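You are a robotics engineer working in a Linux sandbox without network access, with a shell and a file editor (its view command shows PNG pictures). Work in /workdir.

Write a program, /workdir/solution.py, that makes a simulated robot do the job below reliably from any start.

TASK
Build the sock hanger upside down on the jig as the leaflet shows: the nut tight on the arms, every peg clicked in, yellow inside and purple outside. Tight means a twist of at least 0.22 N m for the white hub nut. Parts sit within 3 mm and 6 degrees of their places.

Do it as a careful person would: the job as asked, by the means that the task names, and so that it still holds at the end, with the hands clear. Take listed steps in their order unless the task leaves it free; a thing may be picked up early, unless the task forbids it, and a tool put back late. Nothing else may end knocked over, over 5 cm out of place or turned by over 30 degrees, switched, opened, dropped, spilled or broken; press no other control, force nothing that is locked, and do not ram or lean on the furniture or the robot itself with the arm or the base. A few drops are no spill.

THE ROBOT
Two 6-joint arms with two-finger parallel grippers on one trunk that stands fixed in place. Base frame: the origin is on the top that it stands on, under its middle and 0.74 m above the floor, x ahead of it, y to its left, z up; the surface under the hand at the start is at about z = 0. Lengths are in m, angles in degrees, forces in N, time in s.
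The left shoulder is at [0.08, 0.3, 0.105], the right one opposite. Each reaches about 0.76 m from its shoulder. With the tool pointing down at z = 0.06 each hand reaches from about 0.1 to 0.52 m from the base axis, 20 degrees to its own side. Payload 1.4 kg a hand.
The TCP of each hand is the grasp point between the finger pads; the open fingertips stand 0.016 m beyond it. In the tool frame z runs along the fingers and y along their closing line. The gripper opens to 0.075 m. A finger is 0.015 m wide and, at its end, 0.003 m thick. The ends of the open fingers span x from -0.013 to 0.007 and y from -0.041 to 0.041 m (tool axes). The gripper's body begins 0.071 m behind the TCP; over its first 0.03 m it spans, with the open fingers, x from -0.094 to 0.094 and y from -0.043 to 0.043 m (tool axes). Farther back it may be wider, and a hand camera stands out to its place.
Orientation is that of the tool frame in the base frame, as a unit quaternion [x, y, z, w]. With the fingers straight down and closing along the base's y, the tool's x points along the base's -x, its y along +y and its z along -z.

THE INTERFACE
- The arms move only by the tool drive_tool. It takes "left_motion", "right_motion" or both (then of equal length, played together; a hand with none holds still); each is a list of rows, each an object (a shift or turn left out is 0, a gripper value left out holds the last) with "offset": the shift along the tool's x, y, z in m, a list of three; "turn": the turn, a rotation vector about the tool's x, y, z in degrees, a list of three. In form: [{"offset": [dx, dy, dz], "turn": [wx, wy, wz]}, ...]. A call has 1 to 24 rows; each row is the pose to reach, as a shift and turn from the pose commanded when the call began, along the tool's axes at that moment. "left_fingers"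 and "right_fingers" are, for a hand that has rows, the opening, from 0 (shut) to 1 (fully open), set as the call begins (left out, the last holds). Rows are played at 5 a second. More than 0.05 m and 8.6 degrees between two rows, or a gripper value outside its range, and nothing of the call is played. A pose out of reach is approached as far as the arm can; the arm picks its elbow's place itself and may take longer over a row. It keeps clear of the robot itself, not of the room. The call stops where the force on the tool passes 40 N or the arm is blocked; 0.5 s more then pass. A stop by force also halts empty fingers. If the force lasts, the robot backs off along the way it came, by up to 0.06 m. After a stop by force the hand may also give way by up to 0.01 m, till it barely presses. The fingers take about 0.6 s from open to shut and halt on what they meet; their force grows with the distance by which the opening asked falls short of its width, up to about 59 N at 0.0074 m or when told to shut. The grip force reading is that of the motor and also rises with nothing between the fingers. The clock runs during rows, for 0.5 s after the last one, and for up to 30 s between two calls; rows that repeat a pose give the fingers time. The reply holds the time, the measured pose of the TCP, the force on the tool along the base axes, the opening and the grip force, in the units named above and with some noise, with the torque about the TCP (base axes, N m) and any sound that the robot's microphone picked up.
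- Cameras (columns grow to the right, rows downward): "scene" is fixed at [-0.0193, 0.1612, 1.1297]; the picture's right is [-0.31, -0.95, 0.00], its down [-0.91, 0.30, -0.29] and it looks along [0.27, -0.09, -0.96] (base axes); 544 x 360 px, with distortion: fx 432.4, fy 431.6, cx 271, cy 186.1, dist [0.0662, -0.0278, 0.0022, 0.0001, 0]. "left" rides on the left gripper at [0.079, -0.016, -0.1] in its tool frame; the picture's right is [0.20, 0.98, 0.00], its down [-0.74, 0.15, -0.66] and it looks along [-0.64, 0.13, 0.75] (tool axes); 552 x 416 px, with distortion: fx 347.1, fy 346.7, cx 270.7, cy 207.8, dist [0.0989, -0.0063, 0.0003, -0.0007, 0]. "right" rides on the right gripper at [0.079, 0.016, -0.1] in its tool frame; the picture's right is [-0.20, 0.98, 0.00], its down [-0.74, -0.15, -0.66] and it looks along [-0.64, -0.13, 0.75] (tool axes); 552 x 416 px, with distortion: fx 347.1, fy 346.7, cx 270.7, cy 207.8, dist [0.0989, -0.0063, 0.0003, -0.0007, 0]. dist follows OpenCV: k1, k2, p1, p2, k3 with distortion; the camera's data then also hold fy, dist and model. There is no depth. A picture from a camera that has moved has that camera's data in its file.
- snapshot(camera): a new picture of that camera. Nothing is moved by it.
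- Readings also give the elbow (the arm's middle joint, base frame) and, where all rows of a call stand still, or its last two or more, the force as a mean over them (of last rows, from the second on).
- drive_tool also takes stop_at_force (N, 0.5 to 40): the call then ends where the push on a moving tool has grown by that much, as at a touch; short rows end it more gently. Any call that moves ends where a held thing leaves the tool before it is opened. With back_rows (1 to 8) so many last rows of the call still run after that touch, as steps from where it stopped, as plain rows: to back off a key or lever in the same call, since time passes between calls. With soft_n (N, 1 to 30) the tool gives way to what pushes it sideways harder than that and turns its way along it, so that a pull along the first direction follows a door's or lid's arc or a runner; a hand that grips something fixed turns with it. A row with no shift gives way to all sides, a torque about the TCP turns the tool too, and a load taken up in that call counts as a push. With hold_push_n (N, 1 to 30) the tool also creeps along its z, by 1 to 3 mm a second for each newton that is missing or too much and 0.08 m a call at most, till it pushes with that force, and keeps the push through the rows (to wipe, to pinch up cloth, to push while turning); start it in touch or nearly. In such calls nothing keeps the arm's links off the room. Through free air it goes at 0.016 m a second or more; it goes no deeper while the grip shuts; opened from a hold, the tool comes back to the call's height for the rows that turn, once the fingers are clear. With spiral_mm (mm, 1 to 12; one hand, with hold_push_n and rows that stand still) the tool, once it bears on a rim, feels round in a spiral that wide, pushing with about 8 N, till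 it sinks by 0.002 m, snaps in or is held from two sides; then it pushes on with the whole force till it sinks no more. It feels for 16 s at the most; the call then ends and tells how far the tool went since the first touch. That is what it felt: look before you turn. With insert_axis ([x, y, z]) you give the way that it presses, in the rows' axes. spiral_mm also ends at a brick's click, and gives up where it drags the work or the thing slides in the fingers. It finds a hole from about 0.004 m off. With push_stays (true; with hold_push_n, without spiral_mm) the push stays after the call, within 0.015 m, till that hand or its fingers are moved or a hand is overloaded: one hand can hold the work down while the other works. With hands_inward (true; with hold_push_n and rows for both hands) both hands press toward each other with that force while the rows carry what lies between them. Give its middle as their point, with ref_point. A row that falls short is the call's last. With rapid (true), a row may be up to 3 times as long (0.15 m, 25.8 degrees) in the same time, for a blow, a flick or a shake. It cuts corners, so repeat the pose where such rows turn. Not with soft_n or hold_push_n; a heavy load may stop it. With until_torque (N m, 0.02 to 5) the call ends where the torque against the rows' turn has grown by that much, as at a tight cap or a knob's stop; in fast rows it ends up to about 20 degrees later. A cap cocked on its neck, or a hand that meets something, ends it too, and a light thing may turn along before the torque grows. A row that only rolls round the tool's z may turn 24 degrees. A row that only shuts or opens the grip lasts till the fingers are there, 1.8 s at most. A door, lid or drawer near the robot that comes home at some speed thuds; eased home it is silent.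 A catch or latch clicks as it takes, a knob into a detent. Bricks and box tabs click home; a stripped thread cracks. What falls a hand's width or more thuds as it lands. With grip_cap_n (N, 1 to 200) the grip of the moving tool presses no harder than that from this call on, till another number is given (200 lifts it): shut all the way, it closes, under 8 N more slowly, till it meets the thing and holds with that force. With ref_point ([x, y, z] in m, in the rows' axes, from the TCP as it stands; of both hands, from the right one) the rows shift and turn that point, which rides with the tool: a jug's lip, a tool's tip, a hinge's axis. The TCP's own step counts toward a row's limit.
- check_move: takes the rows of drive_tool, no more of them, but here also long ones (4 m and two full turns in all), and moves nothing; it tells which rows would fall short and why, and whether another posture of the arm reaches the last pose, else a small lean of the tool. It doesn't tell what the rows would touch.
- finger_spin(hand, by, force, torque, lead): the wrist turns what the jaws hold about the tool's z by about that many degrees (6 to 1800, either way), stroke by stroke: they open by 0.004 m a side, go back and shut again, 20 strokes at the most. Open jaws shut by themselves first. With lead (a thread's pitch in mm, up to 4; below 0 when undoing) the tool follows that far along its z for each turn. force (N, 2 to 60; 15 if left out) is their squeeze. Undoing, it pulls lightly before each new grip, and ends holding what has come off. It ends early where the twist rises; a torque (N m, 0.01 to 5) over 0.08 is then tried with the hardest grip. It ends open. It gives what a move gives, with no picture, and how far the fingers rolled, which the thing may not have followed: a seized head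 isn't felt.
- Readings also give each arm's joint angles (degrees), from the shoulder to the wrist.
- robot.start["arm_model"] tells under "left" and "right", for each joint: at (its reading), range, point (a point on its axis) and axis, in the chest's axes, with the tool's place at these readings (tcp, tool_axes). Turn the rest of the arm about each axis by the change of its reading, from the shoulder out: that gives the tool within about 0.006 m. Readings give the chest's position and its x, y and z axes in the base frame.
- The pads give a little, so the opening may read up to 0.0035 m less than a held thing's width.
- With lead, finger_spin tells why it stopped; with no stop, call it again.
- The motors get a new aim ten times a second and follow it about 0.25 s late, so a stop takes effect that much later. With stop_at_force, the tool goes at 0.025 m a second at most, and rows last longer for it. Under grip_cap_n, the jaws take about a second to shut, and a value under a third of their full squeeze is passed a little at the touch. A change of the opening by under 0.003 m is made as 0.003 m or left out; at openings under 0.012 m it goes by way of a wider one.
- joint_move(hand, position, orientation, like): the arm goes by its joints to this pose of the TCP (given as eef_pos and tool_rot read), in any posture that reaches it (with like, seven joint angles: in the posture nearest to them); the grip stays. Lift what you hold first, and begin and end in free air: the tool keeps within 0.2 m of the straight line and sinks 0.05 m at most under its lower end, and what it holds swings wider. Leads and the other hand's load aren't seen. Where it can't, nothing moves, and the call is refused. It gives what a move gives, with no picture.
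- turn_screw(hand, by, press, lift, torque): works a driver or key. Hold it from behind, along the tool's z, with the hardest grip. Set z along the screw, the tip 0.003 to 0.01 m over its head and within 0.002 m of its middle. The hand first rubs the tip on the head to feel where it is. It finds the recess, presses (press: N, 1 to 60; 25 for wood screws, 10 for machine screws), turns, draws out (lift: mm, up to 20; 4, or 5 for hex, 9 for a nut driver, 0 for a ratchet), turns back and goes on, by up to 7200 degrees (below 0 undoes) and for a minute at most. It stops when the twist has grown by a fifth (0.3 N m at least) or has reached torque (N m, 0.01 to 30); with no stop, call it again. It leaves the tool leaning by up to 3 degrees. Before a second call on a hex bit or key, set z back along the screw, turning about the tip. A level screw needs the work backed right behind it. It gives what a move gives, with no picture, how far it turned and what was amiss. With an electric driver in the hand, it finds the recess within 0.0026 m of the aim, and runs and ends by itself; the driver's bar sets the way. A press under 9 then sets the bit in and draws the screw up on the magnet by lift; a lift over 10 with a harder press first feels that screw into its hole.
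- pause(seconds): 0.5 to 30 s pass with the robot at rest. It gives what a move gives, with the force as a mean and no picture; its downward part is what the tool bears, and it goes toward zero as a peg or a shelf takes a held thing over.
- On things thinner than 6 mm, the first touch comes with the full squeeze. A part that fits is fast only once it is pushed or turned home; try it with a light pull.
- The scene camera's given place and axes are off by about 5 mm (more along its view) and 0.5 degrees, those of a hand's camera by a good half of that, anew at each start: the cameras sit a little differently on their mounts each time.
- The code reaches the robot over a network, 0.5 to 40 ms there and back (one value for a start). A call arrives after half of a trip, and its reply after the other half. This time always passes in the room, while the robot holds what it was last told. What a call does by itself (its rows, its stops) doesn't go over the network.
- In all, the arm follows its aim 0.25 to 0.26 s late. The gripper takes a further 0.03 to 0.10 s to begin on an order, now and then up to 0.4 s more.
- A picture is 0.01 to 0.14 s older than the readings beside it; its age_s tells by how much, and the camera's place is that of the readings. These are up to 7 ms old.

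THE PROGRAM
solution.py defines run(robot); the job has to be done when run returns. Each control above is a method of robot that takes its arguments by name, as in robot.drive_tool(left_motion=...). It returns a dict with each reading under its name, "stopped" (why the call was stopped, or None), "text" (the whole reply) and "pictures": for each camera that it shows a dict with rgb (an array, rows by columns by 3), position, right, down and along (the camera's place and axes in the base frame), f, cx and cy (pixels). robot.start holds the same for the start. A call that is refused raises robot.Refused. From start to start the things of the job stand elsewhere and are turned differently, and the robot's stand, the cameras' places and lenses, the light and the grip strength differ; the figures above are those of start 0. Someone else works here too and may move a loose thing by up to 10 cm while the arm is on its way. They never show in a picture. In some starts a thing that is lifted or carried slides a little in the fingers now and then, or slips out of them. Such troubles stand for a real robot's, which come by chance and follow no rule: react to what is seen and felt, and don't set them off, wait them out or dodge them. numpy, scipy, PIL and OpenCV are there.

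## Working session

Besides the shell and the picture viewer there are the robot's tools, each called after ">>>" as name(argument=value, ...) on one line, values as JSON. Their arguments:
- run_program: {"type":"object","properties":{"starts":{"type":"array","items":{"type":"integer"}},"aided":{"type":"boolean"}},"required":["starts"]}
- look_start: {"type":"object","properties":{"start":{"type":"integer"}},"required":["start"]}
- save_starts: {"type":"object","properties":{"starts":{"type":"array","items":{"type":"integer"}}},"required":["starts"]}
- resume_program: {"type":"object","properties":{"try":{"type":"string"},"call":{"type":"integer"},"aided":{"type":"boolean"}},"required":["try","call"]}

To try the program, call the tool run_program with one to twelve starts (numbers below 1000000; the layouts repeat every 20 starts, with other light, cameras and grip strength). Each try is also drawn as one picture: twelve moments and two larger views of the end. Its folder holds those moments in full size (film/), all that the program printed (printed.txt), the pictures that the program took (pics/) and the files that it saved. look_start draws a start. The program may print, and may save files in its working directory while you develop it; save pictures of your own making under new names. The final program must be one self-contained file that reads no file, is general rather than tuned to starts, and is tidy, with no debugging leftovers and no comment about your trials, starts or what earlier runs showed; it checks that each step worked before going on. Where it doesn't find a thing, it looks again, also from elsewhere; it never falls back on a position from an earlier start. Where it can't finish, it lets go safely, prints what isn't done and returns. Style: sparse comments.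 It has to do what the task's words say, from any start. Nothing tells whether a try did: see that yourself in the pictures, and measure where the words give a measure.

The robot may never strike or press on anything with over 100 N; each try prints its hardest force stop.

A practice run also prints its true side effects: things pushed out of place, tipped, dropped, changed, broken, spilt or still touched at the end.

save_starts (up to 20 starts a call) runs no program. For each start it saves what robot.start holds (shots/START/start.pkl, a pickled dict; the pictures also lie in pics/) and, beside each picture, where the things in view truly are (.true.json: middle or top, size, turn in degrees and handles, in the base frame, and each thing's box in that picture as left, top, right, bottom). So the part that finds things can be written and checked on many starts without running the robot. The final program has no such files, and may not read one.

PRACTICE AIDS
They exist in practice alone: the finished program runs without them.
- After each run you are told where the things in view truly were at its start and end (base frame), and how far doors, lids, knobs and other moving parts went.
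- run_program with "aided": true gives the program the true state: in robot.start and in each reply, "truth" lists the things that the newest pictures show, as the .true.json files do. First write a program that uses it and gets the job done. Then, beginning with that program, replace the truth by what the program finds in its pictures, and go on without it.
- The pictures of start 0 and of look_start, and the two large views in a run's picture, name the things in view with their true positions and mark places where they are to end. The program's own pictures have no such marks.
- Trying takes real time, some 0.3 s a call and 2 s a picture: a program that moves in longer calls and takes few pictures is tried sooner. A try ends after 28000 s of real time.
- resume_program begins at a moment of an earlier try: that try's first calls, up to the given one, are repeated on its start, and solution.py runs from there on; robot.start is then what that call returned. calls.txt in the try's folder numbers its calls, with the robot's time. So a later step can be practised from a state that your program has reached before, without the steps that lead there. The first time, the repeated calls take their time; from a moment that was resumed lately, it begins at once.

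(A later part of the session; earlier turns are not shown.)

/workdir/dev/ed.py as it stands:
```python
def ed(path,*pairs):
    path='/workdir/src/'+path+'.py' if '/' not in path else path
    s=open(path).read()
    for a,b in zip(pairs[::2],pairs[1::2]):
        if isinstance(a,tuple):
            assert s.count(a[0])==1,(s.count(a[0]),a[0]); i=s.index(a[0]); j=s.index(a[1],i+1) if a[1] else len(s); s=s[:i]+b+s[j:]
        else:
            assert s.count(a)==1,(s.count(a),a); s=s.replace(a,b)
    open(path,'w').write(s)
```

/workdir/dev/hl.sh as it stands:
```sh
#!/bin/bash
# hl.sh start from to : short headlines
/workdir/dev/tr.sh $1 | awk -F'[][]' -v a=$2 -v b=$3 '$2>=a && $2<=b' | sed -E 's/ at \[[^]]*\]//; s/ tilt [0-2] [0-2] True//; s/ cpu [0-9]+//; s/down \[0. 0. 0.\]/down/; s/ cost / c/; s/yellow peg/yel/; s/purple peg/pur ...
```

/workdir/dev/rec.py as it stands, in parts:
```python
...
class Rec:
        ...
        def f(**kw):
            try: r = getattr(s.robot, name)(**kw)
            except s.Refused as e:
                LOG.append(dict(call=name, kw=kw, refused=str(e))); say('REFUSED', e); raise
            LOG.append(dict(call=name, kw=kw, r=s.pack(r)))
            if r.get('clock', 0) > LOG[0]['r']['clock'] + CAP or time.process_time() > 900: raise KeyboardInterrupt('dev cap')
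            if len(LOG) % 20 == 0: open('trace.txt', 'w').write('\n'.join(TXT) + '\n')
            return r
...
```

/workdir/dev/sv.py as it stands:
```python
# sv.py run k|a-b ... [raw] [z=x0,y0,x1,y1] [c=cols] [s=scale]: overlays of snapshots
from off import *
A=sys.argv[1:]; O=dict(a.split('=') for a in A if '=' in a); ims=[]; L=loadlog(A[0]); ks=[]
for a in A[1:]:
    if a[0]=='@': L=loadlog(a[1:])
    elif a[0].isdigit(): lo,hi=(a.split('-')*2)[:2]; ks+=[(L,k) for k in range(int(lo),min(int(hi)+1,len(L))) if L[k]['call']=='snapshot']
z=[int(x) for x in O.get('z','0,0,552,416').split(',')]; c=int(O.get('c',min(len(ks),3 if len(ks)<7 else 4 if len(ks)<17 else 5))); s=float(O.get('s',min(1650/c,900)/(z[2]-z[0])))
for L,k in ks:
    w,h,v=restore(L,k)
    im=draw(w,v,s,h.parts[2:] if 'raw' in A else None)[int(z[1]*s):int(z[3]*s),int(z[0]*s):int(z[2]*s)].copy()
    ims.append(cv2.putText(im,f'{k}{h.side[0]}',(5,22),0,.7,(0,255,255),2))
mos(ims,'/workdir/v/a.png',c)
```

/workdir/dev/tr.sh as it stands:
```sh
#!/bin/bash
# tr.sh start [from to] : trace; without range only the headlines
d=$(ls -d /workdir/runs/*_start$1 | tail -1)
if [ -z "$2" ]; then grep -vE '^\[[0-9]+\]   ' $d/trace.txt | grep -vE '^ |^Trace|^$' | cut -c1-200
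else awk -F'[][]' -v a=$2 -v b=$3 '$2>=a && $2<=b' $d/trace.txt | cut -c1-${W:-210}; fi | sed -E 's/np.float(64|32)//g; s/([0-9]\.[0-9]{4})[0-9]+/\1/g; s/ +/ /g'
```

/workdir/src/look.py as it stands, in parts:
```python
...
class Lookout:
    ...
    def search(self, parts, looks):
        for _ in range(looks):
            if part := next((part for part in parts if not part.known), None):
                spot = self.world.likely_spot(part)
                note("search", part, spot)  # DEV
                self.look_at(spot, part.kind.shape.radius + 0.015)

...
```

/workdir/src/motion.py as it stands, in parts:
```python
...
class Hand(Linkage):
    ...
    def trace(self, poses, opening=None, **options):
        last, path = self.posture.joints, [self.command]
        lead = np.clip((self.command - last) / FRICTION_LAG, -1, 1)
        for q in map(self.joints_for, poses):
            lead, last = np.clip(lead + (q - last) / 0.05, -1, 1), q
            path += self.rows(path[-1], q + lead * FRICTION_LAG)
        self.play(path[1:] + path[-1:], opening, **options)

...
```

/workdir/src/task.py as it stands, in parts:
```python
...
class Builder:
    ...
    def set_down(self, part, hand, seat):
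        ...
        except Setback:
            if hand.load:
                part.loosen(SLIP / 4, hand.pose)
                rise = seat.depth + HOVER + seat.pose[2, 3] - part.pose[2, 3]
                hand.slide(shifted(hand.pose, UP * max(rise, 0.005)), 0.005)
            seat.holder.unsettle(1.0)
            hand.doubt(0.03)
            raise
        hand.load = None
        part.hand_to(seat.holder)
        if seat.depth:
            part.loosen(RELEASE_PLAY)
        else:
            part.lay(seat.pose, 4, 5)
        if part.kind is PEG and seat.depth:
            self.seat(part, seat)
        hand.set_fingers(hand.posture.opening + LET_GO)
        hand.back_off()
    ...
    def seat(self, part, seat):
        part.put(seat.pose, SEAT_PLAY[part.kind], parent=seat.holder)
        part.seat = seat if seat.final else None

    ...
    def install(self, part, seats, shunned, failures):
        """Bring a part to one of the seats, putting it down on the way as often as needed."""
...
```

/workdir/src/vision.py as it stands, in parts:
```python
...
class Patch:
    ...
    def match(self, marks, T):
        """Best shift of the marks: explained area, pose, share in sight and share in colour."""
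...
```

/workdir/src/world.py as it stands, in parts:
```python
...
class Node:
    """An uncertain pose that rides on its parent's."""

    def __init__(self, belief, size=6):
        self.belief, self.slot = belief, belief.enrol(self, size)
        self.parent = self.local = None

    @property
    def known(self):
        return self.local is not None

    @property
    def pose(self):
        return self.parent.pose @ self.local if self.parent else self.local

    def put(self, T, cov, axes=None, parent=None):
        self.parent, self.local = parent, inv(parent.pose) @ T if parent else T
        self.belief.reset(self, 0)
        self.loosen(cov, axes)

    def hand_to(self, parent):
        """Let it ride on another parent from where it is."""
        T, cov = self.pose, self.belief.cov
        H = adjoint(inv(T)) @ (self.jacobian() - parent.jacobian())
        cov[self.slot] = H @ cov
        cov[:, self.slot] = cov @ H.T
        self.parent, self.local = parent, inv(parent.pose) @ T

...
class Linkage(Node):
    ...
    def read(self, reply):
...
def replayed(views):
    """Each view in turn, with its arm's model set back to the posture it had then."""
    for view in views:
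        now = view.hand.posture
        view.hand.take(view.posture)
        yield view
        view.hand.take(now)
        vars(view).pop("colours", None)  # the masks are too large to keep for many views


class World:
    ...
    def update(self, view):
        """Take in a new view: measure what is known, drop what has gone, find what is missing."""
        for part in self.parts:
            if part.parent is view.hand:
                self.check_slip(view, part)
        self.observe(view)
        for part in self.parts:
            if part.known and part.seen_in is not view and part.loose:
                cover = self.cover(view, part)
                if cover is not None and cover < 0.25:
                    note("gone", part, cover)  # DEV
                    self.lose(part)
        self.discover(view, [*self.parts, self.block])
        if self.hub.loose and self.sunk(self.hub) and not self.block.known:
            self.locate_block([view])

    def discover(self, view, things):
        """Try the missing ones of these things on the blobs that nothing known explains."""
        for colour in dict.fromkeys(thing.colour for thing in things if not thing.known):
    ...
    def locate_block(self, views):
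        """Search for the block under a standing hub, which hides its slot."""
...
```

>>> run_program(starts=[43,48,50,53,54,55,57,58])

```text
start 43: the program ran to its end; ended at 1956 s after 1242 calls; force stops 0; side effects: none; picture: runs/028_start43/film.png
truly, at the start (base frame, m): hanger hub middle [0.495, -0.095, 0.056], turned -90.0 degrees; hanger arm middle [0.602, 0.422, 0.008], turned 100.0 degrees; hanger arm middle [0.372, 0.479, 0.008], turned 73.0 degrees; hanger arm middle [0.28, 0.554, 0.008], turned -77.0 degrees; hanger arm middle [0.516, 0.435, 0.008], turned -131.0 degrees; hanger arm middle [0.211, 0.313, 0.008], turned 118.0 degrees; hanger arm middle [0.47, 0.337, 0.008], turned -163.0 degrees; white hub nut middle [0.142, -0.176, 0.011], turned -77.0 degrees; yellow hanger peg middle [0.277, -0.09, 0.037], turned -90.0 degrees; yellow hanger peg middle [0.325, -0.14, 0.037], turned -90.0 degrees; yellow hanger peg middle [0.277, -0.19, 0.037], turned -90.0 degrees; yellow hanger peg middle [0.325, -0.24, 0.037], turned -90.0 degrees; yellow hanger peg middle [0.373, -0.14, 0.037], turned -90.0 degrees; yellow hanger peg middle [0.373, -0.19, 0.037], turned -90.0 degrees; purple hanger peg middle [0.277, -0.14, 0.037], turned -90.0 degrees; purple hanger peg middle [0.277, -0.24, 0.037], turned -90.0 degrees
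truly, at the end (base frame, m): hanger hub middle [0.39, 0.15, 0.062], turned -90.0 degrees; hanger arm middle [0.456, 0.11, 0.078], turned -31.0 degrees; hanger arm middle [0.458, 0.187, 0.078], turned 30.0 degrees; hanger arm middle [0.39, 0.227, 0.078], turned 91.0 degrees; hanger arm middle [0.325, 0.188, 0.078], turned 149.0 degrees; hanger arm middle [0.391, 0.073, 0.078], turned -89.0 degrees; hanger arm middle [0.325, 0.11, 0.078], turned -148.0 degrees; white hub nut middle [0.39, 0.15, 0.096], turned -40.0 degrees; yellow hanger peg middle [0.39, 0.23, 0.106], turned -89.0 degrees; yellow hanger peg middle [0.459, 0.109, 0.106], turned -31.0 degrees; yellow hanger peg middle [0.461, 0.189, 0.106], turned 29.0 degrees; yellow hanger peg middle [0.391, 0.07, 0.106], turned -88.0 degrees; yellow hanger peg middle [0.322, 0.189, 0.106], turned -31.0 degrees; yellow hanger peg middle [0.322, 0.109, 0.107], turned -147.0 degrees; purple hanger peg middle [0.501, 0.212, 0.106], turned 30.0 degrees; purple hanger peg middle [0.283, 0.085, 0.106], turned -148.0 degrees
The sock hanger is built.
cpu 140

start 48: the program ran to its end; ended at 1967 s after 1218 calls; force stops 0; side effects: none; picture: runs/028_start48/film.png
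truly, at the start (base frame, m): hanger hub middle [0.26, -0.342, 0.041], turned -5.0 degrees; hanger arm middle [0.484, 0.574, 0.008], turned -49.0 degrees; hanger arm middle [0.437, 0.328, 0.008], turned -26.0 degrees; hanger arm middle [0.406, 0.432, 0.008], turned -48.0 degrees; hanger arm middle [0.178, 0.455, 0.008], turned -125.0 degrees; hanger arm middle [0.292, 0.435, 0.008], turned 79.0 degrees; hanger arm middle [0.219, 0.314, 0.008], turned -7.0 degrees; white hub nut middle [0.169, -0.121, 0.011], turned 28.0 degrees; yellow hanger peg middle [0.277, -0.09, 0.037], turned -90.0 degrees; yellow hanger peg middle [0.325, -0.14, 0.037], turned -90.0 degrees; yellow hanger peg middle [0.277, -0.19, 0.037], turned -90.0 degrees; yellow hanger peg middle [0.325, -0.24, 0.037], turned -90.0 degrees; yellow hanger peg middle [0.373, -0.14, 0.037], turned -90.0 degrees; yellow hanger peg middle [0.373, -0.19, 0.037], turned -90.0 degrees; purple hanger peg middle [0.277, -0.14, 0.037], turned -90.0 degrees; purple hanger peg middle [0.277, -0.24, 0.037], turned -90.0 degrees
truly, at the end (base frame, m): hanger hub middle [0.39, 0.15, 0.062], turned -91.0 degrees; hanger arm middle [0.39, 0.227, 0.078], turned 90.0 degrees; hanger arm middle [0.457, 0.188, 0.078], turned 29.0 degrees; hanger arm middle [0.456, 0.111, 0.078], turned -31.0 degrees; hanger arm middle [0.324, 0.188, 0.078], turned 150.0 degrees; hanger arm middle [0.322, 0.113, 0.078], turned -151.0 degrees; hanger arm middle [0.39, 0.073, 0.078], turned -89.0 degrees; white hub nut middle [0.39, 0.15, 0.096], turned 71.0 degrees; yellow hanger peg middle [0.39, 0.23, 0.106], turned -90.0 degrees; yellow hanger peg middle [0.459, 0.109, 0.106], turned -31.0 degrees; yellow hanger peg middle [0.46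, 0.189, 0.106], turned 28.0 degrees; yellow hanger peg middle [0.39, 0.07, 0.106], turned -89.0 degrees; yellow hanger peg middle [0.321, 0.19, 0.106], turned -30.0 degrees; yellow hanger peg middle [0.319, 0.112, 0.106], turned -151.0 degrees; purple hanger peg middle [0.5, 0.211, 0.106], turned 29.0 degrees; purple hanger peg middle [0.278, 0.089, 0.106], turned -152.0 degrees
The sock hanger is built.
cpu 166

start 50: the program ran to its end; ended at 1923 s after 1200 calls; force stops 0; side effects: none; picture: runs/028_start50/film.png
truly, at the start (base frame, m): hanger hub middle [0.615, -0.246, 0.041], turned -144.0 degrees; hanger arm middle [0.437, 0.386, 0.008], turned 135.0 degrees; hanger arm middle [0.213, 0.179, 0.008], turned -14.0 degrees; hanger arm middle [0.551, 0.343, 0.008], turned -121.0 degrees; hanger arm middle [0.292, 0.331, 0.008], turned -163.0 degrees; hanger arm middle [0.352, 0.486, 0.008], turned 104.0 degrees; hanger arm middle [0.584, 0.536, 0.008], turned 52.0 degrees; white hub nut middle [0.155, -0.12, 0.011], turned -22.0 degrees; yellow hanger peg middle [0.277, -0.09, 0.037], turned -90.0 degrees; yellow hanger peg middle [0.325, -0.14, 0.037], turned -90.0 degrees; yellow hanger peg middle [0.277, -0.19, 0.037], turned -90.0 degrees; yellow hanger peg middle [0.325, -0.24, 0.037], turned -90.0 degrees; yellow hanger peg middle [0.373, -0.14, 0.037], turned -90.0 degrees; yellow hanger peg middle [0.373, -0.19, 0.037], turned -90.0 degrees; purple hanger peg middle [0.277, -0.14, 0.037], turned -90.0 degrees; purple hanger peg middle [0.277, -0.24, 0.037], turned -90.0 degrees
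truly, at the end (base frame, m): hanger hub middle [0.39, 0.15, 0.062], turned 90.0 degrees; hanger arm middle [0.323, 0.112, 0.078], turned -150.0 degrees; hanger arm middle [0.39, 0.073, 0.078], turned -90.0 degrees; hanger arm middle [0.323, 0.189, 0.078], turned 151.0 degrees; hanger arm middle [0.39, 0.226, 0.078], turned 90.0 degrees; hanger arm middle [0.457, 0.189, 0.078], turned 31.0 degrees; hanger arm middle [0.457, 0.112, 0.078], turned -29.0 degrees; white hub nut middle [0.39, 0.15, 0.096], turned -2.0 degrees; yellow hanger peg middle [0.32, 0.19, 0.106], turned -29.0 degrees; yellow hanger peg middle [0.46, 0.19, 0.106], turned 30.0 degrees; yellow hanger peg middle [0.46, 0.111, 0.106], turned -30.0 degrees; yellow hanger peg middle [0.39, 0.23, 0.106], turned 90.0 degrees; yellow hanger peg middle [0.32, 0.11, 0.106], turned -149.0 degrees; yellow hanger peg middle [0.39, 0.07, 0.106], turned -89.0 degrees; purple hanger peg middle [0.499, 0.214, 0.106], turned 30.0 degrees; purple hanger peg middle [0.28, 0.088, 0.106], turned -151.0 degrees
The sock hanger is built.
cpu 151

start 53: the program ran to its end; ended at 1656 s after 1021 calls; force stops 0; side effects: none; picture: runs/028_start53/film.png
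truly, at the start (base frame, m): hanger hub middle [0.454, -0.235, 0.029], turned -27.0 degrees; hanger arm middle [0.202, 0.29, 0.008], turned -133.0 degrees; hanger arm middle [0.288, 0.421, 0.008], turned -85.0 degrees; hanger arm middle [0.348, 0.449, 0.008], turned -86.0 degrees; hanger arm middle [0.43, 0.293, 0.008], turned 8.0 degrees; hanger arm middle [0.476, 0.516, 0.008], turned 101.0 degrees; hanger arm middle [0.556, 0.384, 0.008], turned 60.0 degrees; white hub nut middle [0.679, -0.189, 0.011], turned 166.0 degrees; yellow hanger peg middle [0.277, -0.14, 0.037], turned -90.0 degrees; yellow hanger peg middle [0.325, -0.19, 0.037], turned -90.0 degrees; yellow hanger peg middle [0.277, -0.24, 0.037], turned -90.0 degrees; yellow hanger peg middle [0.325, -0.29, 0.037], turned -90.0 degrees; yellow hanger peg middle [0.373, -0.19, 0.037], turned -90.0 degrees; yellow hanger peg middle [0.373, -0.24, 0.037], turned -90.0 degrees; purple hanger peg middle [0.277, -0.19, 0.037], turned -90.0 degrees; purple hanger peg middle [0.277, -0.29, 0.037], turned -90.0 degrees
truly, at the end (base frame, m): hanger hub middle [0.39, 0.101, 0.062], turned 90.0 degrees; hanger arm middle [0.39, 0.178, 0.078], turned 90.0 degrees; hanger arm middle [0.322, 0.063, 0.078], turned -150.0 degrees; hanger arm middle [0.323, 0.139, 0.078], turned 150.0 degrees; hanger arm middle [0.39, 0.024, 0.078], turned -89.0 degrees; hanger arm middle [0.455, 0.14, 0.078], turned 31.0 degrees; hanger arm middle [0.456, 0.061, 0.078], turned -30.0 degrees; white hub nut middle [0.39, 0.101, 0.096], turned -179.0 degrees; yellow hanger peg middle [0.39, 0.181, 0.106], turned -90.0 degrees; yellow hanger peg middle [0.458, 0.142, 0.106], turned 30.0 degrees; yellow hanger peg middle [0.39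, 0.02, 0.106], turned -89.0 degrees; yellow hanger peg middle [0.459, 0.06, 0.106], turned -29.0 degrees; yellow hanger peg middle [0.32, 0.061, 0.106], turned -150.0 degrees; yellow hanger peg middle [0.32, 0.141, 0.106], turned -29.0 degrees; purple hanger peg middle [0.499, 0.036, 0.106], turned -31.0 degrees; purple hanger peg middle [0.391, -0.026, 0.106], turned -89.0 degrees
The sock hanger is built.
cpu 124

start 54: the program ran to its end; ended at 1873 s after 1155 calls; force stops 0; side effects: none; picture: runs/028_start54/film.png
truly, at the start (base frame, m): hanger hub middle [0.571, -0.184, 0.029], turned -80.0 degrees; hanger arm middle [0.13, 0.046, 0.008], turned 84.0 degrees; hanger arm middle [0.312, 0.427, 0.008], turned -22.0 degrees; hanger arm middle [0.244, 0.271, 0.008], turned -135.0 degrees; hanger arm middle [0.339, 0.296, 0.008], turned 102.0 degrees; hanger arm middle [0.546, 0.375, 0.008], turned 136.0 degrees; hanger arm middle [0.445, 0.333, 0.008], turned 86.0 degrees; white hub nut middle [0.166, -0.366, 0.011], turned -131.0 degrees; yellow hanger peg middle [0.277, -0.19, 0.037], turned -90.0 degrees; yellow hanger peg middle [0.325, -0.24, 0.037], turned -90.0 degrees; yellow hanger peg middle [0.277, -0.29, 0.037], turned -90.0 degrees; yellow hanger peg middle [0.325, -0.34, 0.037], turned -90.0 degrees; yellow hanger peg middle [0.373, -0.24, 0.037], turned -90.0 degrees; yellow hanger peg middle [0.373, -0.29, 0.037], turned -90.0 degrees; purple hanger peg middle [0.277, -0.24, 0.037], turned -90.0 degrees; purple hanger peg middle [0.277, -0.34, 0.037], turned -90.0 degrees
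truly, at the end (base frame, m): hanger hub middle [0.39, 0.049, 0.062], turned -91.0 degrees; hanger arm middle [0.457, 0.087, 0.078], turned 29.0 degrees; hanger arm middle [0.388, -0.027, 0.078], turned -91.0 degrees; hanger arm middle [0.39, 0.126, 0.078], turned 90.0 degrees; hanger arm middle [0.323, 0.011, 0.078], turned -150.0 degrees; hanger arm middle [0.324, 0.088, 0.078], turned 150.0 degrees; hanger arm middle [0.456, 0.011, 0.078], turned -30.0 degrees; white hub nut middle [0.39, 0.049, 0.096], turned -157.0 degrees; yellow hanger peg middle [0.46, 0.089, 0.107], turned 29.0 degrees; yellow hanger peg middle [0.388, -0.03, 0.106], turned -91.0 degrees; yellow hanger peg middle [0.321, 0.09, 0.106], turned -29.0 degrees; yellow hanger peg middle [0.39, 0.13, 0.106], turned -88.0 degrees; yellow hanger peg middle [0.321, 0.01, 0.106], turned -149.0 degrees; yellow hanger peg middle [0.458, 0.01, 0.106], turned -30.0 degrees; purple hanger peg middle [0.281, 0.113, 0.106], turned -30.0 degrees; purple hanger peg middle [0.389, 0.176, 0.106], turned -89.0 degrees
The sock hanger is built.
cpu 156

start 55: the program ran to its end; ended at 2013 s after 1238 calls; force stops 0; side effects: none; picture: runs/028_start55/film.png
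truly, at the start (base frame, m): hanger hub middle [0.366, -0.322, 0.041], turned 18.0 degrees; hanger arm middle [0.278, 0.354, 0.008], turned 49.0 degrees; hanger arm middle [0.437, 0.354, 0.008], turned -75.0 degrees; hanger arm middle [0.133, 0.337, 0.008], turned -87.0 degrees; hanger arm middle [0.16, 0.188, 0.008], turned 54.0 degrees; hanger arm middle [0.535, 0.464, 0.008], turned 177.0 degrees; hanger arm middle [0.26, 0.518, 0.008], turned 158.0 degrees; white hub nut middle [0.233, -0.385, 0.011], turned 143.0 degrees; yellow hanger peg middle [0.227, -0.14, 0.037], turned -90.0 degrees; yellow hanger peg middle [0.275, -0.19, 0.037], turned -90.0 degrees; yellow hanger peg middle [0.227, -0.24, 0.037], turned -90.0 degrees; yellow hanger peg middle [0.275, -0.29, 0.037], turned -90.0 degrees; yellow hanger peg middle [0.323, -0.19, 0.037], turned -90.0 degrees; yellow hanger peg middle [0.323, -0.24, 0.037], turned -90.0 degrees; purple hanger peg middle [0.227, -0.19, 0.037], turned -90.0 degrees; purple hanger peg middle [0.227, -0.29, 0.037], turned -90.0 degrees
truly, at the end (base frame, m): hanger hub middle [0.34, 0.101, 0.062], turned -90.0 degrees; hanger arm middle [0.34, 0.024, 0.078], turned -90.0 degrees; hanger arm middle [0.407, 0.062, 0.078], turned -30.0 degrees; hanger arm middle [0.274, 0.062, 0.078], turned -149.0 degrees; hanger arm middle [0.406, 0.139, 0.078], turned 31.0 degrees; hanger arm middle [0.274, 0.138, 0.078], turned 151.0 degrees; hanger arm middle [0.341, 0.178, 0.078], turned 90.0 degrees; white hub nut middle [0.34, 0.101, 0.096], turned -105.0 degrees; yellow hanger peg middle [0.341, 0.181, 0.106], turned -91.0 degrees; yellow hanger peg middle [0.271, 0.061, 0.106], turned -149.0 degrees; yellow hanger peg middle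 [0.409, 0.14, 0.107], turned 30.0 degrees; yellow hanger peg middle [0.34, 0.02, 0.106], turned -89.0 degrees; yellow hanger peg middle [0.271, 0.14, 0.106], turned -29.0 degrees; yellow hanger peg middle [0.41, 0.06, 0.106], turned -29.0 degrees; purple hanger peg middle [0.448, 0.164, 0.106], turned 30.0 degrees; purple hanger peg middle [0.231, 0.038, 0.107], turned -150.0 degrees
The sock hanger is built.
cpu 158

start 57: the program did not end by itself; ended at 1512 s after 947 calls; force stops 0; side effects: dryer peg purple is still touched; picture: runs/028_start57/film.png
truly, at the start (base frame, m): hanger hub middle [0.583, -0.231, 0.029], turned -80.0 degrees; hanger arm middle [0.248, 0.42, 0.008], turned 87.0 degrees; hanger arm middle [0.169, 0.182, 0.008], turned -137.0 degrees; hanger arm middle [0.445, 0.406, 0.008], turned 157.0 degrees; hanger arm middle [0.328, 0.324, 0.008], turned -70.0 degrees; hanger arm middle [0.431, 0.245, 0.008], turned -143.0 degrees; hanger arm middle [0.569, 0.297, 0.008], turned -100.0 degrees; white hub nut middle [0.428, -0.396, 0.011], turned 88.0 degrees; yellow hanger peg middle [0.277, -0.19, 0.037], turned -90.0 degrees; yellow hanger peg middle [0.325, -0.24, 0.037], turned -90.0 degrees; yellow hanger peg middle [0.277, -0.29, 0.037], turned -90.0 degrees; yellow hanger peg middle [0.325, -0.34, 0.037], turned -90.0 degrees; yellow hanger peg middle [0.373, -0.24, 0.037], turned -90.0 degrees; yellow hanger peg middle [0.373, -0.29, 0.037], turned -90.0 degrees; purple hanger peg middle [0.277, -0.24, 0.037], turned -90.0 degrees; purple hanger peg middle [0.277, -0.34, 0.037], turned -90.0 degrees
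truly, at the end (base frame, m): hanger hub middle [0.39, 0.049, 0.062], turned -90.0 degrees; hanger arm middle [0.391, -0.028, 0.078], turned -89.0 degrees; hanger arm middle [0.324, 0.01, 0.078], turned -149.0 degrees; hanger arm middle [0.39, 0.126, 0.078], turned 90.0 degrees; hanger arm middle [0.457, 0.011, 0.078], turned -29.0 degrees; hanger arm middle [0.324, 0.088, 0.078], turned 150.0 degrees; hanger arm middle [0.456, 0.089, 0.078], turned 31.0 degrees; white hub nut middle [0.39, 0.049, 0.096], turned 140.0 degrees; yellow hanger peg middle [0.458, 0.09, 0.106], turned 30.0 degrees; yellow hanger peg middle [0.321, 0.009, 0.106], turned -148.0 degrees; yellow hanger peg middle [0.39, 0.129, 0.107], turned -90.0 degrees; yellow hanger peg middle [0.391, -0.031, 0.106], turned -88.0 degrees; yellow hanger peg middle [0.322, 0.089, 0.106], turned -29.0 degrees; yellow hanger peg middle [0.46, 0.009, 0.106], turned -28.0 degrees; purple hanger peg middle [0.498, 0.114, 0.106], turned -149.0 degrees; purple hanger peg middle [0.392, -0.077, 0.106], turned -88.0 degrees

start 58: the program ran to its end; ended at 2038 s after 1243 calls; force stops 0; side effects: none; picture: runs/028_start58/film.png
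truly, at the start (base frame, m): hanger hub middle [0.611, -0.382, 0.041], turned 123.0 degrees; hanger arm middle [0.18, 0.364, 0.008], turned 84.0 degrees; hanger arm middle [0.147, 0.043, 0.008], turned -158.0 degrees; hanger arm middle [0.342, 0.369, 0.008], turned -36.0 degrees; hanger arm middle [0.168, 0.164, 0.008], turned -112.0 degrees; hanger arm middle [0.431, 0.205, 0.008], turned 28.0 degrees; hanger arm middle [0.452, 0.405, 0.008], turned 107.0 degrees; yellow hanger peg middle [0.227, -0.24, 0.037], turned -90.0 degrees; yellow hanger peg middle [0.275, -0.29, 0.037], turned -90.0 degrees; yellow hanger peg middle [0.227, -0.34, 0.037], turned -90.0 degrees; yellow hanger peg middle [0.275, -0.39, 0.037], turned -90.0 degrees; yellow hanger peg middle [0.323, -0.29, 0.037], turned -90.0 degrees; yellow hanger peg middle [0.323, -0.34, 0.037], turned -90.0 degrees; purple hanger peg middle [0.227, -0.29, 0.037], turned -90.0 degrees; purple hanger peg middle [0.227, -0.39, 0.037], turned -90.0 degrees; purple hanger peg middle [0.275, -0.24, 0.037], turned -90.0 degrees
truly, at the end (base frame, m): hanger hub middle [0.34, 0.0, 0.062], turned 91.0 degrees; hanger arm middle [0.406, 0.04, 0.078], turned 31.0 degrees; hanger arm middle [0.339, 0.077, 0.078], turned 91.0 degrees; hanger arm middle [0.408, -0.037, 0.078], turned -28.0 degrees; hanger arm middle [0.274, -0.039, 0.078], turned -149.0 degrees; hanger arm middle [0.341, -0.076, 0.078], turned -89.0 degrees; hanger arm middle [0.273, 0.038, 0.078], turned 151.0 degrees; white hub nut middle [0.34, 0.0, 0.096], turned 105.0 degrees; yellow hanger peg middle [0.271, -0.04, 0.106], turned -149.0 degrees; yellow hanger peg middle [0.27, 0.039, 0.106], turned -29.0 degrees; yellow hanger peg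 middle [0.341, -0.079, 0.106], turned 91.0 degrees; yellow hanger peg middle [0.409, 0.042, 0.106], turned 32.0 degrees; yellow hanger peg middle [0.339, 0.08, 0.106], turned -89.0 degrees; yellow hanger peg middle [0.41, -0.038, 0.106], turned -27.0 degrees; purple hanger peg middle [0.23, 0.062, 0.106], turned -29.0 degrees; purple hanger peg middle [0.337, 0.127, 0.106], turned 92.0 degrees
The sock hanger is built.
cpu 160
```

```bash
cd /workdir && cat > dev/sum.sh <<'E'
#!/bin/bash
# sum.sh starts : incidents per run
for s in "$@"; do echo -n "== $s: "; /workdir/dev/tr.sh $s | grep -E "SETBACK|stale|slip|touch|gone|DRAG|tight|search|REFUSED|EXC|doubled" | sed -E 's/ lies otherwise than thought//; s/(search [a-z ]+) \[.*/\1/; s/ \[.install.*//' | cut -c1-70 | tr '\n' ';'; echo " swung x$(/workdir/dev/tr.sh $s | grep -c swung)"; done
E
chmod +x dev/sum.sh; dev/sum.sh 43 48 50 53 54 55 57 58
```

```text
== 43: [119] stale the hub;[583] tight 0.0146;[681] touch 0.0024;[738] SETBACK the yellow peg does not go in;[803] SETBACK the yellow peg does not go in;[806] stale the yellow peg has slid in the fingers;[917] touch 0.0023; swung x11
== 48: [245] gone arm 0.0;[246] stale the arm;[246] search arm;[604] tight 0.0148;[700] touch 0.0020;[758] SETBACK the yellow peg does not go in;[761] stale the yellow peg has slid in the fingers; swung x11
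== 50: [113] stale the hub;[563] tight 0.0141;[624] touch 0.0015;[647] touch 0.0013;[694] touch 0.0015;[695] SETBACK the yellow peg does not go in;[698] stale the yellow peg has slid in the fingers; swung x11
== 53: [164] slip 0.6326 0.7569 ((0.0013), 3.6712);[518] tight 0.0149;[759] slip 0.4361 0.6097 ((0.0063), 7.3628);[817] touch 0.0069;[827] touch -0.0024; swung x9
== 54: [110] search hub;[114] search hub;[118] search hub;[121] search hub;[127] stale the hub;[135] stale the hub;[166] stale the hub;[174] stale the hub;[612] tight 0.0152;[709] touch 0.0015;[852] touch 0.0026; swung x10
== 55: [622] tight 0.0149; swung x15
== 57: [110] search hub;[220] slip 0.5166 0.7727 ((0.0036), 1.2519);[591] tight 0.0149; swung x0
== 58: [111] search hub;[668] tight 0.0151; swung x13
```

```bash
cd /workdir/dev && cat > e_.py <<'E'
from ed import ed
ed('vision','''    @property
    def camera(self):''','''    def shed(self):
        """Free the colour masks, which are too large to keep for many views."""
        vars(self).pop("colours", None)

    @property
    def camera(self):''')
ed('world','''        vars(view).pop("colours", None)  # the masks are too large to keep for many views
''','''        view.shed()
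''','''            self.locate_block([view])

''','''            self.locate_block([view])
        view.shed()

''')
ed('task','''        hand.load = None
        part.hand_to(seat.holder)''','''        hand.load = part.held_in = None
        part.hand_to(seat.holder)''')
E
python3 e_.py; ./hl.sh 43 700 840; echo; ./hl.sh 48 725 790; echo;  ./hl.sh 50 665 725
```

```text
[703] down [ 1.67 -1.1 0. ] [ 2.55 -1.72 9.7 ]
[713] down [-1.79 -0.89 0. ] [-1.64 -2.11 9.67]
[720] down [1.79 0.89 0. ] [ 2.63 -0.04 9.7 ]
[727] down [-0.12 -2. 0. ] [ 0.75 -2.55 9.85]
[736] down [0.12 2. 0. ] [2.32 2.56 9.77]
[738] SETBACK the yel does not go in ['install', 'set_down']
[738] PUT yel [0.46 0.11 0.13] left c4.223 w 0.0109 lean 41 40 to [0.32 0.19 0.08]
[749] down [0.14 0.56 9.33]
[756] down [-0.01 1.2 9.48]
[763] down [-1.67 1.11 0. ] [-1.6 1.23 9.45]
[770] down [ 1.67 -1.11 0. ] [ 1.84 -1.06 9.59]
[777] down [-1.79 -0.89 0. ] [-2.17 -1.59 9.53]
[784] down [1.79 0.89 0. ] [2.14 1. 9.7 ]
[793] down [-0.13 -2. 0. ] [ 0.13 -2.64 9.74]
[801] down [0.13 2. 0. ] [1.25 1.77 9.71]
[803] SETBACK the yel does not go in ['install', 'set_down']
[803] PUT yel [0.32 0.19 0.13] left c6.139 w 0.0109 lean 41 40 to [ 0.37 -0.14 0.02] tilt 1 0 False
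[806] stale the yel has slid in the fingers
[806] PUT yel [ 0.37 -0.15 0.06] left c3.227 w 0.0109 lean 40 28 to [0.32 0.19 0.09] tilt 13 0 True
[815] down [-0.65 -0.25 7.19]
[821] click 24 1
[824] PICK yel [ 0.32 -0.14 0.04] left c1.999 w 0.0118 lean 20 20 to [0.46 0.11 0.08]
[836] gripped yel 0.0112 0.0118 ((0.0011), 0.1113)
[839] PUT yel [ 0.32 -0.14 0.06] left c1.012 w 0.0112 lean 20 20 to [0.46 0.11 0.08]

[730] down [-1.77 -0.93 0. ] [-0.2 -1.5 10.14]
[738] down [1.77 0.93 0. ] [ 2.96 1.52 10.08]
[746] down [-0.08 -2. 0. ] [ 0.29 -1.54 10.14]
[756] down [0.08 2. 0. ] [ 0.21 2.32 10.03]
[758] SETBACK the yel does not go in ['install', 'set_down']
[758] PUT yel [0.46 0.11 0.13] left c3.929 w 0.0111 lean 37 37 to [0.32 0.19 0.08]
[761] stale the yel has slid in the fingers
[761] PUT yel [0.32 0.19 0.13] left c3.254 w 0.0111 lean 37 28 to [0.32 0.19 0.09] tilt 9 1 True
[770] down [-0.08 -0.35 7.02]
[776] click 24 1
[779] PICK yel [ 0.32 -0.14 0.04] left c2.06 w 0.0118 lean 20 20 to [0.46 0.11 0.09]

[665] down [-0.99 -1.74 0. ] [-0.81 -1.39 8.7 ]
[672] down [0.99 1.74 0. ] [1.27 1.38 8.61]
[679] down [ 1.01 -1.73 0. ] [ 1.16 -1.51 8.69]
[686] down [-1.01 1.73 0. ] [-1.55 2.19 8.44]
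[694] click 33 0
[694] touch 0.0015
[695] SETBACK the yel does not go in ['install', 'set_down']
[695] PUT yel [0.39 0.08 0.13] right c8.45 w 0.0153 lean 38 36 to [ 0.32 -0.14 0.02] tilt 2 0 False
[698] stale the yel has slid in the fingers
[698] PUT yel [ 0.32 -0.13 0.07] right c7.767 w 0.0153 lean 36 27 to [ 0.32 -0.14 0.02] tilt 8 0 False
[708] down [-0.61 -0.33 0.8 ]
[711] PICK yel [ 0.32 -0.14 0.04] left c1.576 w 0.0155 lean 20 21 to [0.39 0.24 0.09]
[724] gripped yel 0.0151 0.0155 ((0.0011), 0.1745)
```

```bash
cd /workdir/dev && ./hl.sh 43 640 700; echo; ./hl.sh 48 668 712; echo;  ./hl.sh 50 595 660
```

```text
[640] down [-0.31 0.07 6.7 ]
[644] click 15 1
[647] PICK yel [ 0.37 -0.14 0.04] left c2.702 w 0.0118 lean 30 30 to [0.46 0.11 0.08]
[661] gripped yel 0.0112 0.0118 ((0.0011), 0.1007)
[664] PUT yel [ 0.37 -0.14 0.06] left c2.053 w 0.0112 lean 30 39 to [0.46 0.11 0.08] tilt 9 1 True
[674] down [1.67 0.53 7.42]
[681] click 28.5 0
[681] touch 0.0024
[688] down [ 0.79 -2.41 9.6 ]
[695] down [-1.67 1.1 0. ] [-0.73 1.53 9.87]

[681] gripped yel 0.0112 0.0118 ((0.0011), 0.2383)
[684] changed True
[684] PUT yel [ 0.37 -0.14 0.06] left c1.879 w 0.0112 lean 30 37 to [0.46 0.11 0.09] tilt 7 1 True
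[693] down [1.59 1.1 7.81]
[700] click 28.5 0
[700] touch 0.0020
[707] down [-0.13 -1.14 10.02]

[605] gripped yel 0.0153 0.0155 ((0.0018), 0.2217)
[608] PUT yel [ 0.32 -0.24 0.06] right c2.522 w 0.0153 lean 30 34 to [0.39 0.08 0.08] tilt 4 1 True
[617] down [-0.61 0.1 8.47]
[624] click 28.5 0
[624] touch 0.0015
[631] down [ 1.44 -0.68 9.17]
[638] down [-2. -0.01 0. ] [-2.32 0.14 8.53]
[647] click 37.5 0
[647] touch 0.0013
[655] down [2. 0.01 0. ] [ 3.95 -0.23 0.36]
```

```bash
cd /workdir/dev && W=230 ./tr.sh 43 647 676 | grep -E "look|gripped" | sed -E 's/(arm|jig|nut|hub|blo|tra|pur) [0-9]+ s[0-9]+ r[0-9]+ x[0-9]+\|?//g'; python3 sv.py 028:43 654-674 803-815 z=150,0,400,260 c=5 s=1.3
```

```text
[647] look yel 54 s91 r4 x4|lea 69 s30 r13 x1 +1pegs
[655] look yel 54 s89 r6 x2|yel 55 s69 r4 x4|yel 62 s66 r4 x21| +2pegs
[657] look yel 51 s94 r5 x2|yel 50 s69 r4 x4|yel 49 s64 r4 x7| +2pegs
[661] gripped yellow peg 0.0112 0.0118 ((0.0011), 0.1007)
[664] look yel 60 s95 r5 x2|yel* 53 s56 r13 x30| +3pegs
[667] look yel* 41 s67 r5 x4|lea 64 s26 r14 x2|yel* 41 s68 r5 x4 +1pegs
[669] look yel* 40 s67 r5 x3|lea 63 s26 r14 x2|yel* 39 s67 r5 x3 +1pegs
[674] look yel* 42 s64 r5 x3| +2pegs
```

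View /workdir/v/a.png

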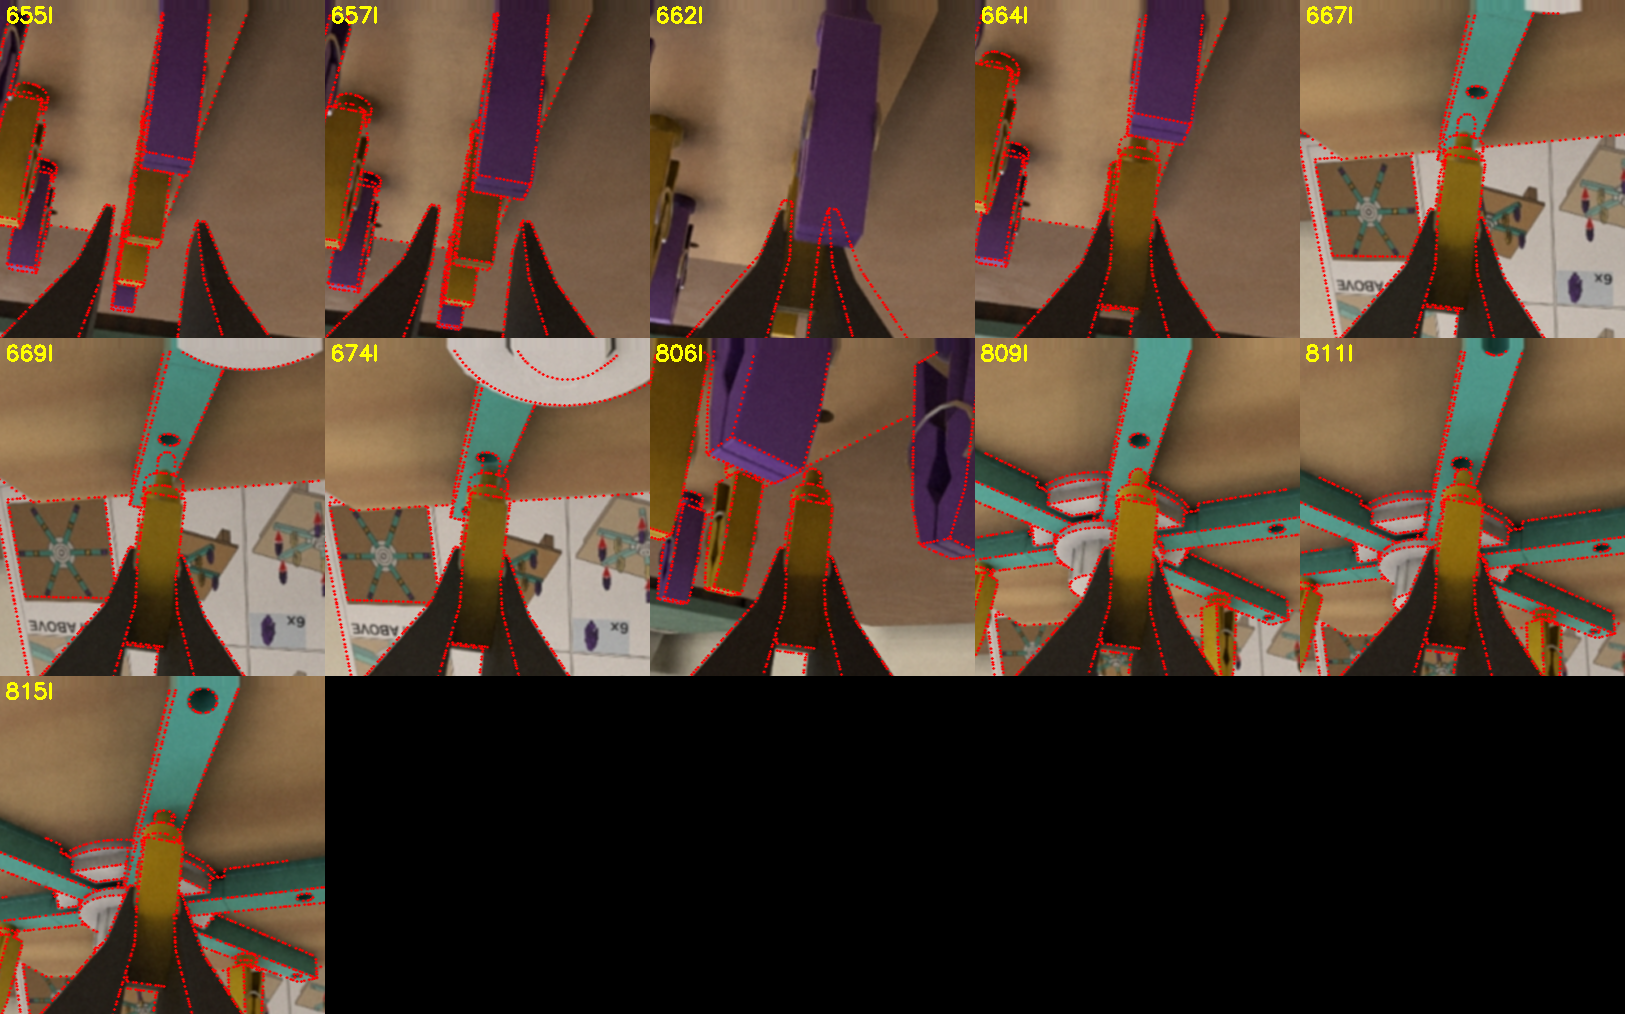

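```bash
cd /workdir/dev && cat > pk.py <<'E'
import re,glob,sys
for d in sorted(sum((glob.glob(f'/workdir/runs/{a}_*') for a in sys.argv[1:]),[])):
    t=open(d+'/trace.txt').read(); out=[]
    for blk in re.split(r'(?m)^(?=\[\d+\] PICK)',t):
        m=re.match(r'\[(\d+)\] PICK (\w)\w+ peg.*? w ([\d.]+).*lean (\d+)',blk)
        if not m or 'gripped' not in blk: continue
        blk=blk.split('MARK')[0]; f=re.findall(r'\w{3}\* (\d+) s(\d+) r(\d+) x(\d+)',blk); put=re.search(r'PUT.*tilt (\d+)',blk); n=len(re.findall(r'\] down',blk))
        out.append(f"{m[2]}{m[4]}:t{put[1] if put else '-'} {f[0][0] if f else ''}x{f[0][3] if f else ''}>{f[1][0] if len(f)>1 else ''}x{f[1][3] if len(f)>1 else ''}"+(f" **{n}@{m[1]}" if n>1 else '')+('C' if 'changed' in blk else ''))
    print(d[-2:],' | '.join(out))
E
python3 pk.py 027 028
```

```text
23 
28 
30 
31 y20:t1 53x2>64x1 **2@610 | y20:t0 65x1>65x0 | y20:t0 65x1>72x0 | y10:t1 75x1>76x0 | y10:t1 72x6>69x3 | y10:t0 59x0>63x0 | p20:t0 60x1>65x1 | p30:t0 61x1>62x3C | p30:t1 60x1>55x1 | p10:t1 70x0>74x0 | p10:t1 70x1>68x1 | p10:t0 56x1>61x0
32 y20:t0 56x1>59x1 | y10:t0 73x0>64x0 | y20:t0 54x1>55x1 | y20:t0 67x0>67x0 | y10:t0 66x2>61x1 | y10:t0 74x7>74x3 | p20:t0 50x1>61x0 | p30:t0 59x3>59x1 | p20:t0 62x1>62x0 | p10:t1 61x2>60x1 | p10:t1 69x4>63x0 | p10:t0 71x1>68x1
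33 
34 
35 
36 y30:t0 47x2>47x2C | y30:t0 60x1>64x0 | y30:t1 52x3>56x1C | y30:t3 63x10>55x2 **2@678 | y10:t0 70x1>68x0 | y20:t0 49x1>48x1C | p20:t0 46x2>44x2 **2@786 | p30:t0 57x1>57x2 | p20:t1 64x1>63x1 | p20:t0 50x1>54x0 | p20:t1 56x1>57x1 | p20:t0 61x3>59x1
37 
38 
39 y20:t0 54x1>68x0 | y30:t1 45x1>44x1 | y30:t0 58x1>53x1 | y20:t1 62x2>63x0 | y20:t1 61x1>65x2 | y10:t1 65x1>57x1 | p30:t0 40x44>40x44 | p40:t1 54x1>59x1 | p10:t0 67x1>65x0 | p10:t0 53x0>52x1 | p0:t0 68x0>66x0 | p30:t1 56x1>63x1 | p20:t1 57x1>62x2
43 y30:t0 51x1>61x3 | y30:t0 49x1>55x1 | y30:t9 53x30>41x4 **17@647 | y20:t1 48x6>48x7 | y10:t0 73x1>72x0 | y30:t3 51x14>49x3 **2@887C | p20:t0 52x1>58x1C | p20:t0 59x4>56x2 | p30:t1 58x1>58x1 | p20:t0 55x1>56x0 | p20:t1 62x1>62x1 | p20:t0 46x1>46x1
48 y30:t0 51x5>58x3C | y30:t0 56x1>63x0 | y30:t7 48x4>49x18 **9@667C | y20:t0 45x2>45x3C | y30:t1 55x5>55x22C | y10:t0 70x2>70x0 | p20:t0 46x1>46x1C | p20:t0 64x1>63x1 | p30:t1 50x1>55x1 **2@938 | p20:t0 41x7>41x7 **2@982 | p20:t0 59x3>61x2 | p20:t0 53x0>53x1
50 y20:t1 58x2>65x2 | y30:t4 52x6>48x2 **9@593 | y20:t0 64x2>69x1 | y30:t0 60x0>61x1 **2@743 | y30:t0 53x2>62x1 | y20:t0 65x0>54x0 **2@818 | y10:t0 65x0>60x1 | p20:t1 52x1>61x2 | p20:t0 64x1>59x0 | p30:t1 60x1>56x0 | p10:t0 54x3>57x1 | p20:t0 61x0>59x0 | p20:t1 53x0>48x0
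53 y20:t0 64x0>66x0 | y30:t0 48x5>48x5 | y40:t1 59x2>63x2 | y20:t0 61x1>59x1 | y20:t1 65x2>67x1 | y30:t1 60x1>61x4 | p30:t1 54x2>60x3 | p20:t7 61x0>60x0C | p20:t0 43x11>44x12 **5@776C | p20:t1 54x3>54x0 | p30:t0 61x1>62x0 **2@875 | p30:t0 62x1>59x0
54 y30:t0 58x1>62x1 | y20:t0 62x1>60x0 | y30:t3 55x3>53x1 **2@675 | y50:t0 27x5>27x4C | y20:t0 52x2>54x1 | y19:t1 62x7>67x2 | p30:t3 52x5>49x1 **2@819 | p30:t0 61x4>58x1 | p20:t0 61x1>58x1 | p10:t1 58x1>51x1 **2@930 | p0:t1 70x4>66x1 | p20:t0 58x1>59x1 | p20:t0 61x1>61x1
55 y20:t1 65x1>66x2 | y30:t0 47x1>48x1C | y30:t1 58x1>60x1 | y20:t0 62x4>62x1 | y20:t1 59x1>61x0C | y20:t0 63x2>67x1 | p20:t1 47x1>48x2 | p10:t0 69x1>66x1 | p20:t0 43x1>43x1 | p20:t0 66x3>63x1 | p20:t0 61x3>61x0 | p10:t0 60x0>54x0
57 y30:t0 54x1>52x4C | y30:t1 54x8>60x3 | y20:t0 59x3>63x0 | y50:t0 42x18>43x19C | y20:t0 57x2>56x0C | y20:t0 61x4>68x0 | p0:t1 71x4>71x1 | p30:t1 50x14>44x3 | p30:t0 59x0>57x1 | p10:t0 67x2>65x0 | p30:t1 50x1>52x1
58 y20:t0 68x2>73x1 | y30:t0 63x2>61x1 | y20:t0 52x2>65x1 | y10:t0 57x3>64x1 | y20:t1 66x2>69x1 | y10:t0 63x2>65x1 | p30:t1 57x1>60x2 | p20:t0 65x0>64x1 | p30:t0 57x1>59x2 **2@916C | p10:t1 70x1>69x0 | p10:t1 74x2>74x1 | p20:t1 58x6>64x1 | p10:t0 56x1>63x0
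```

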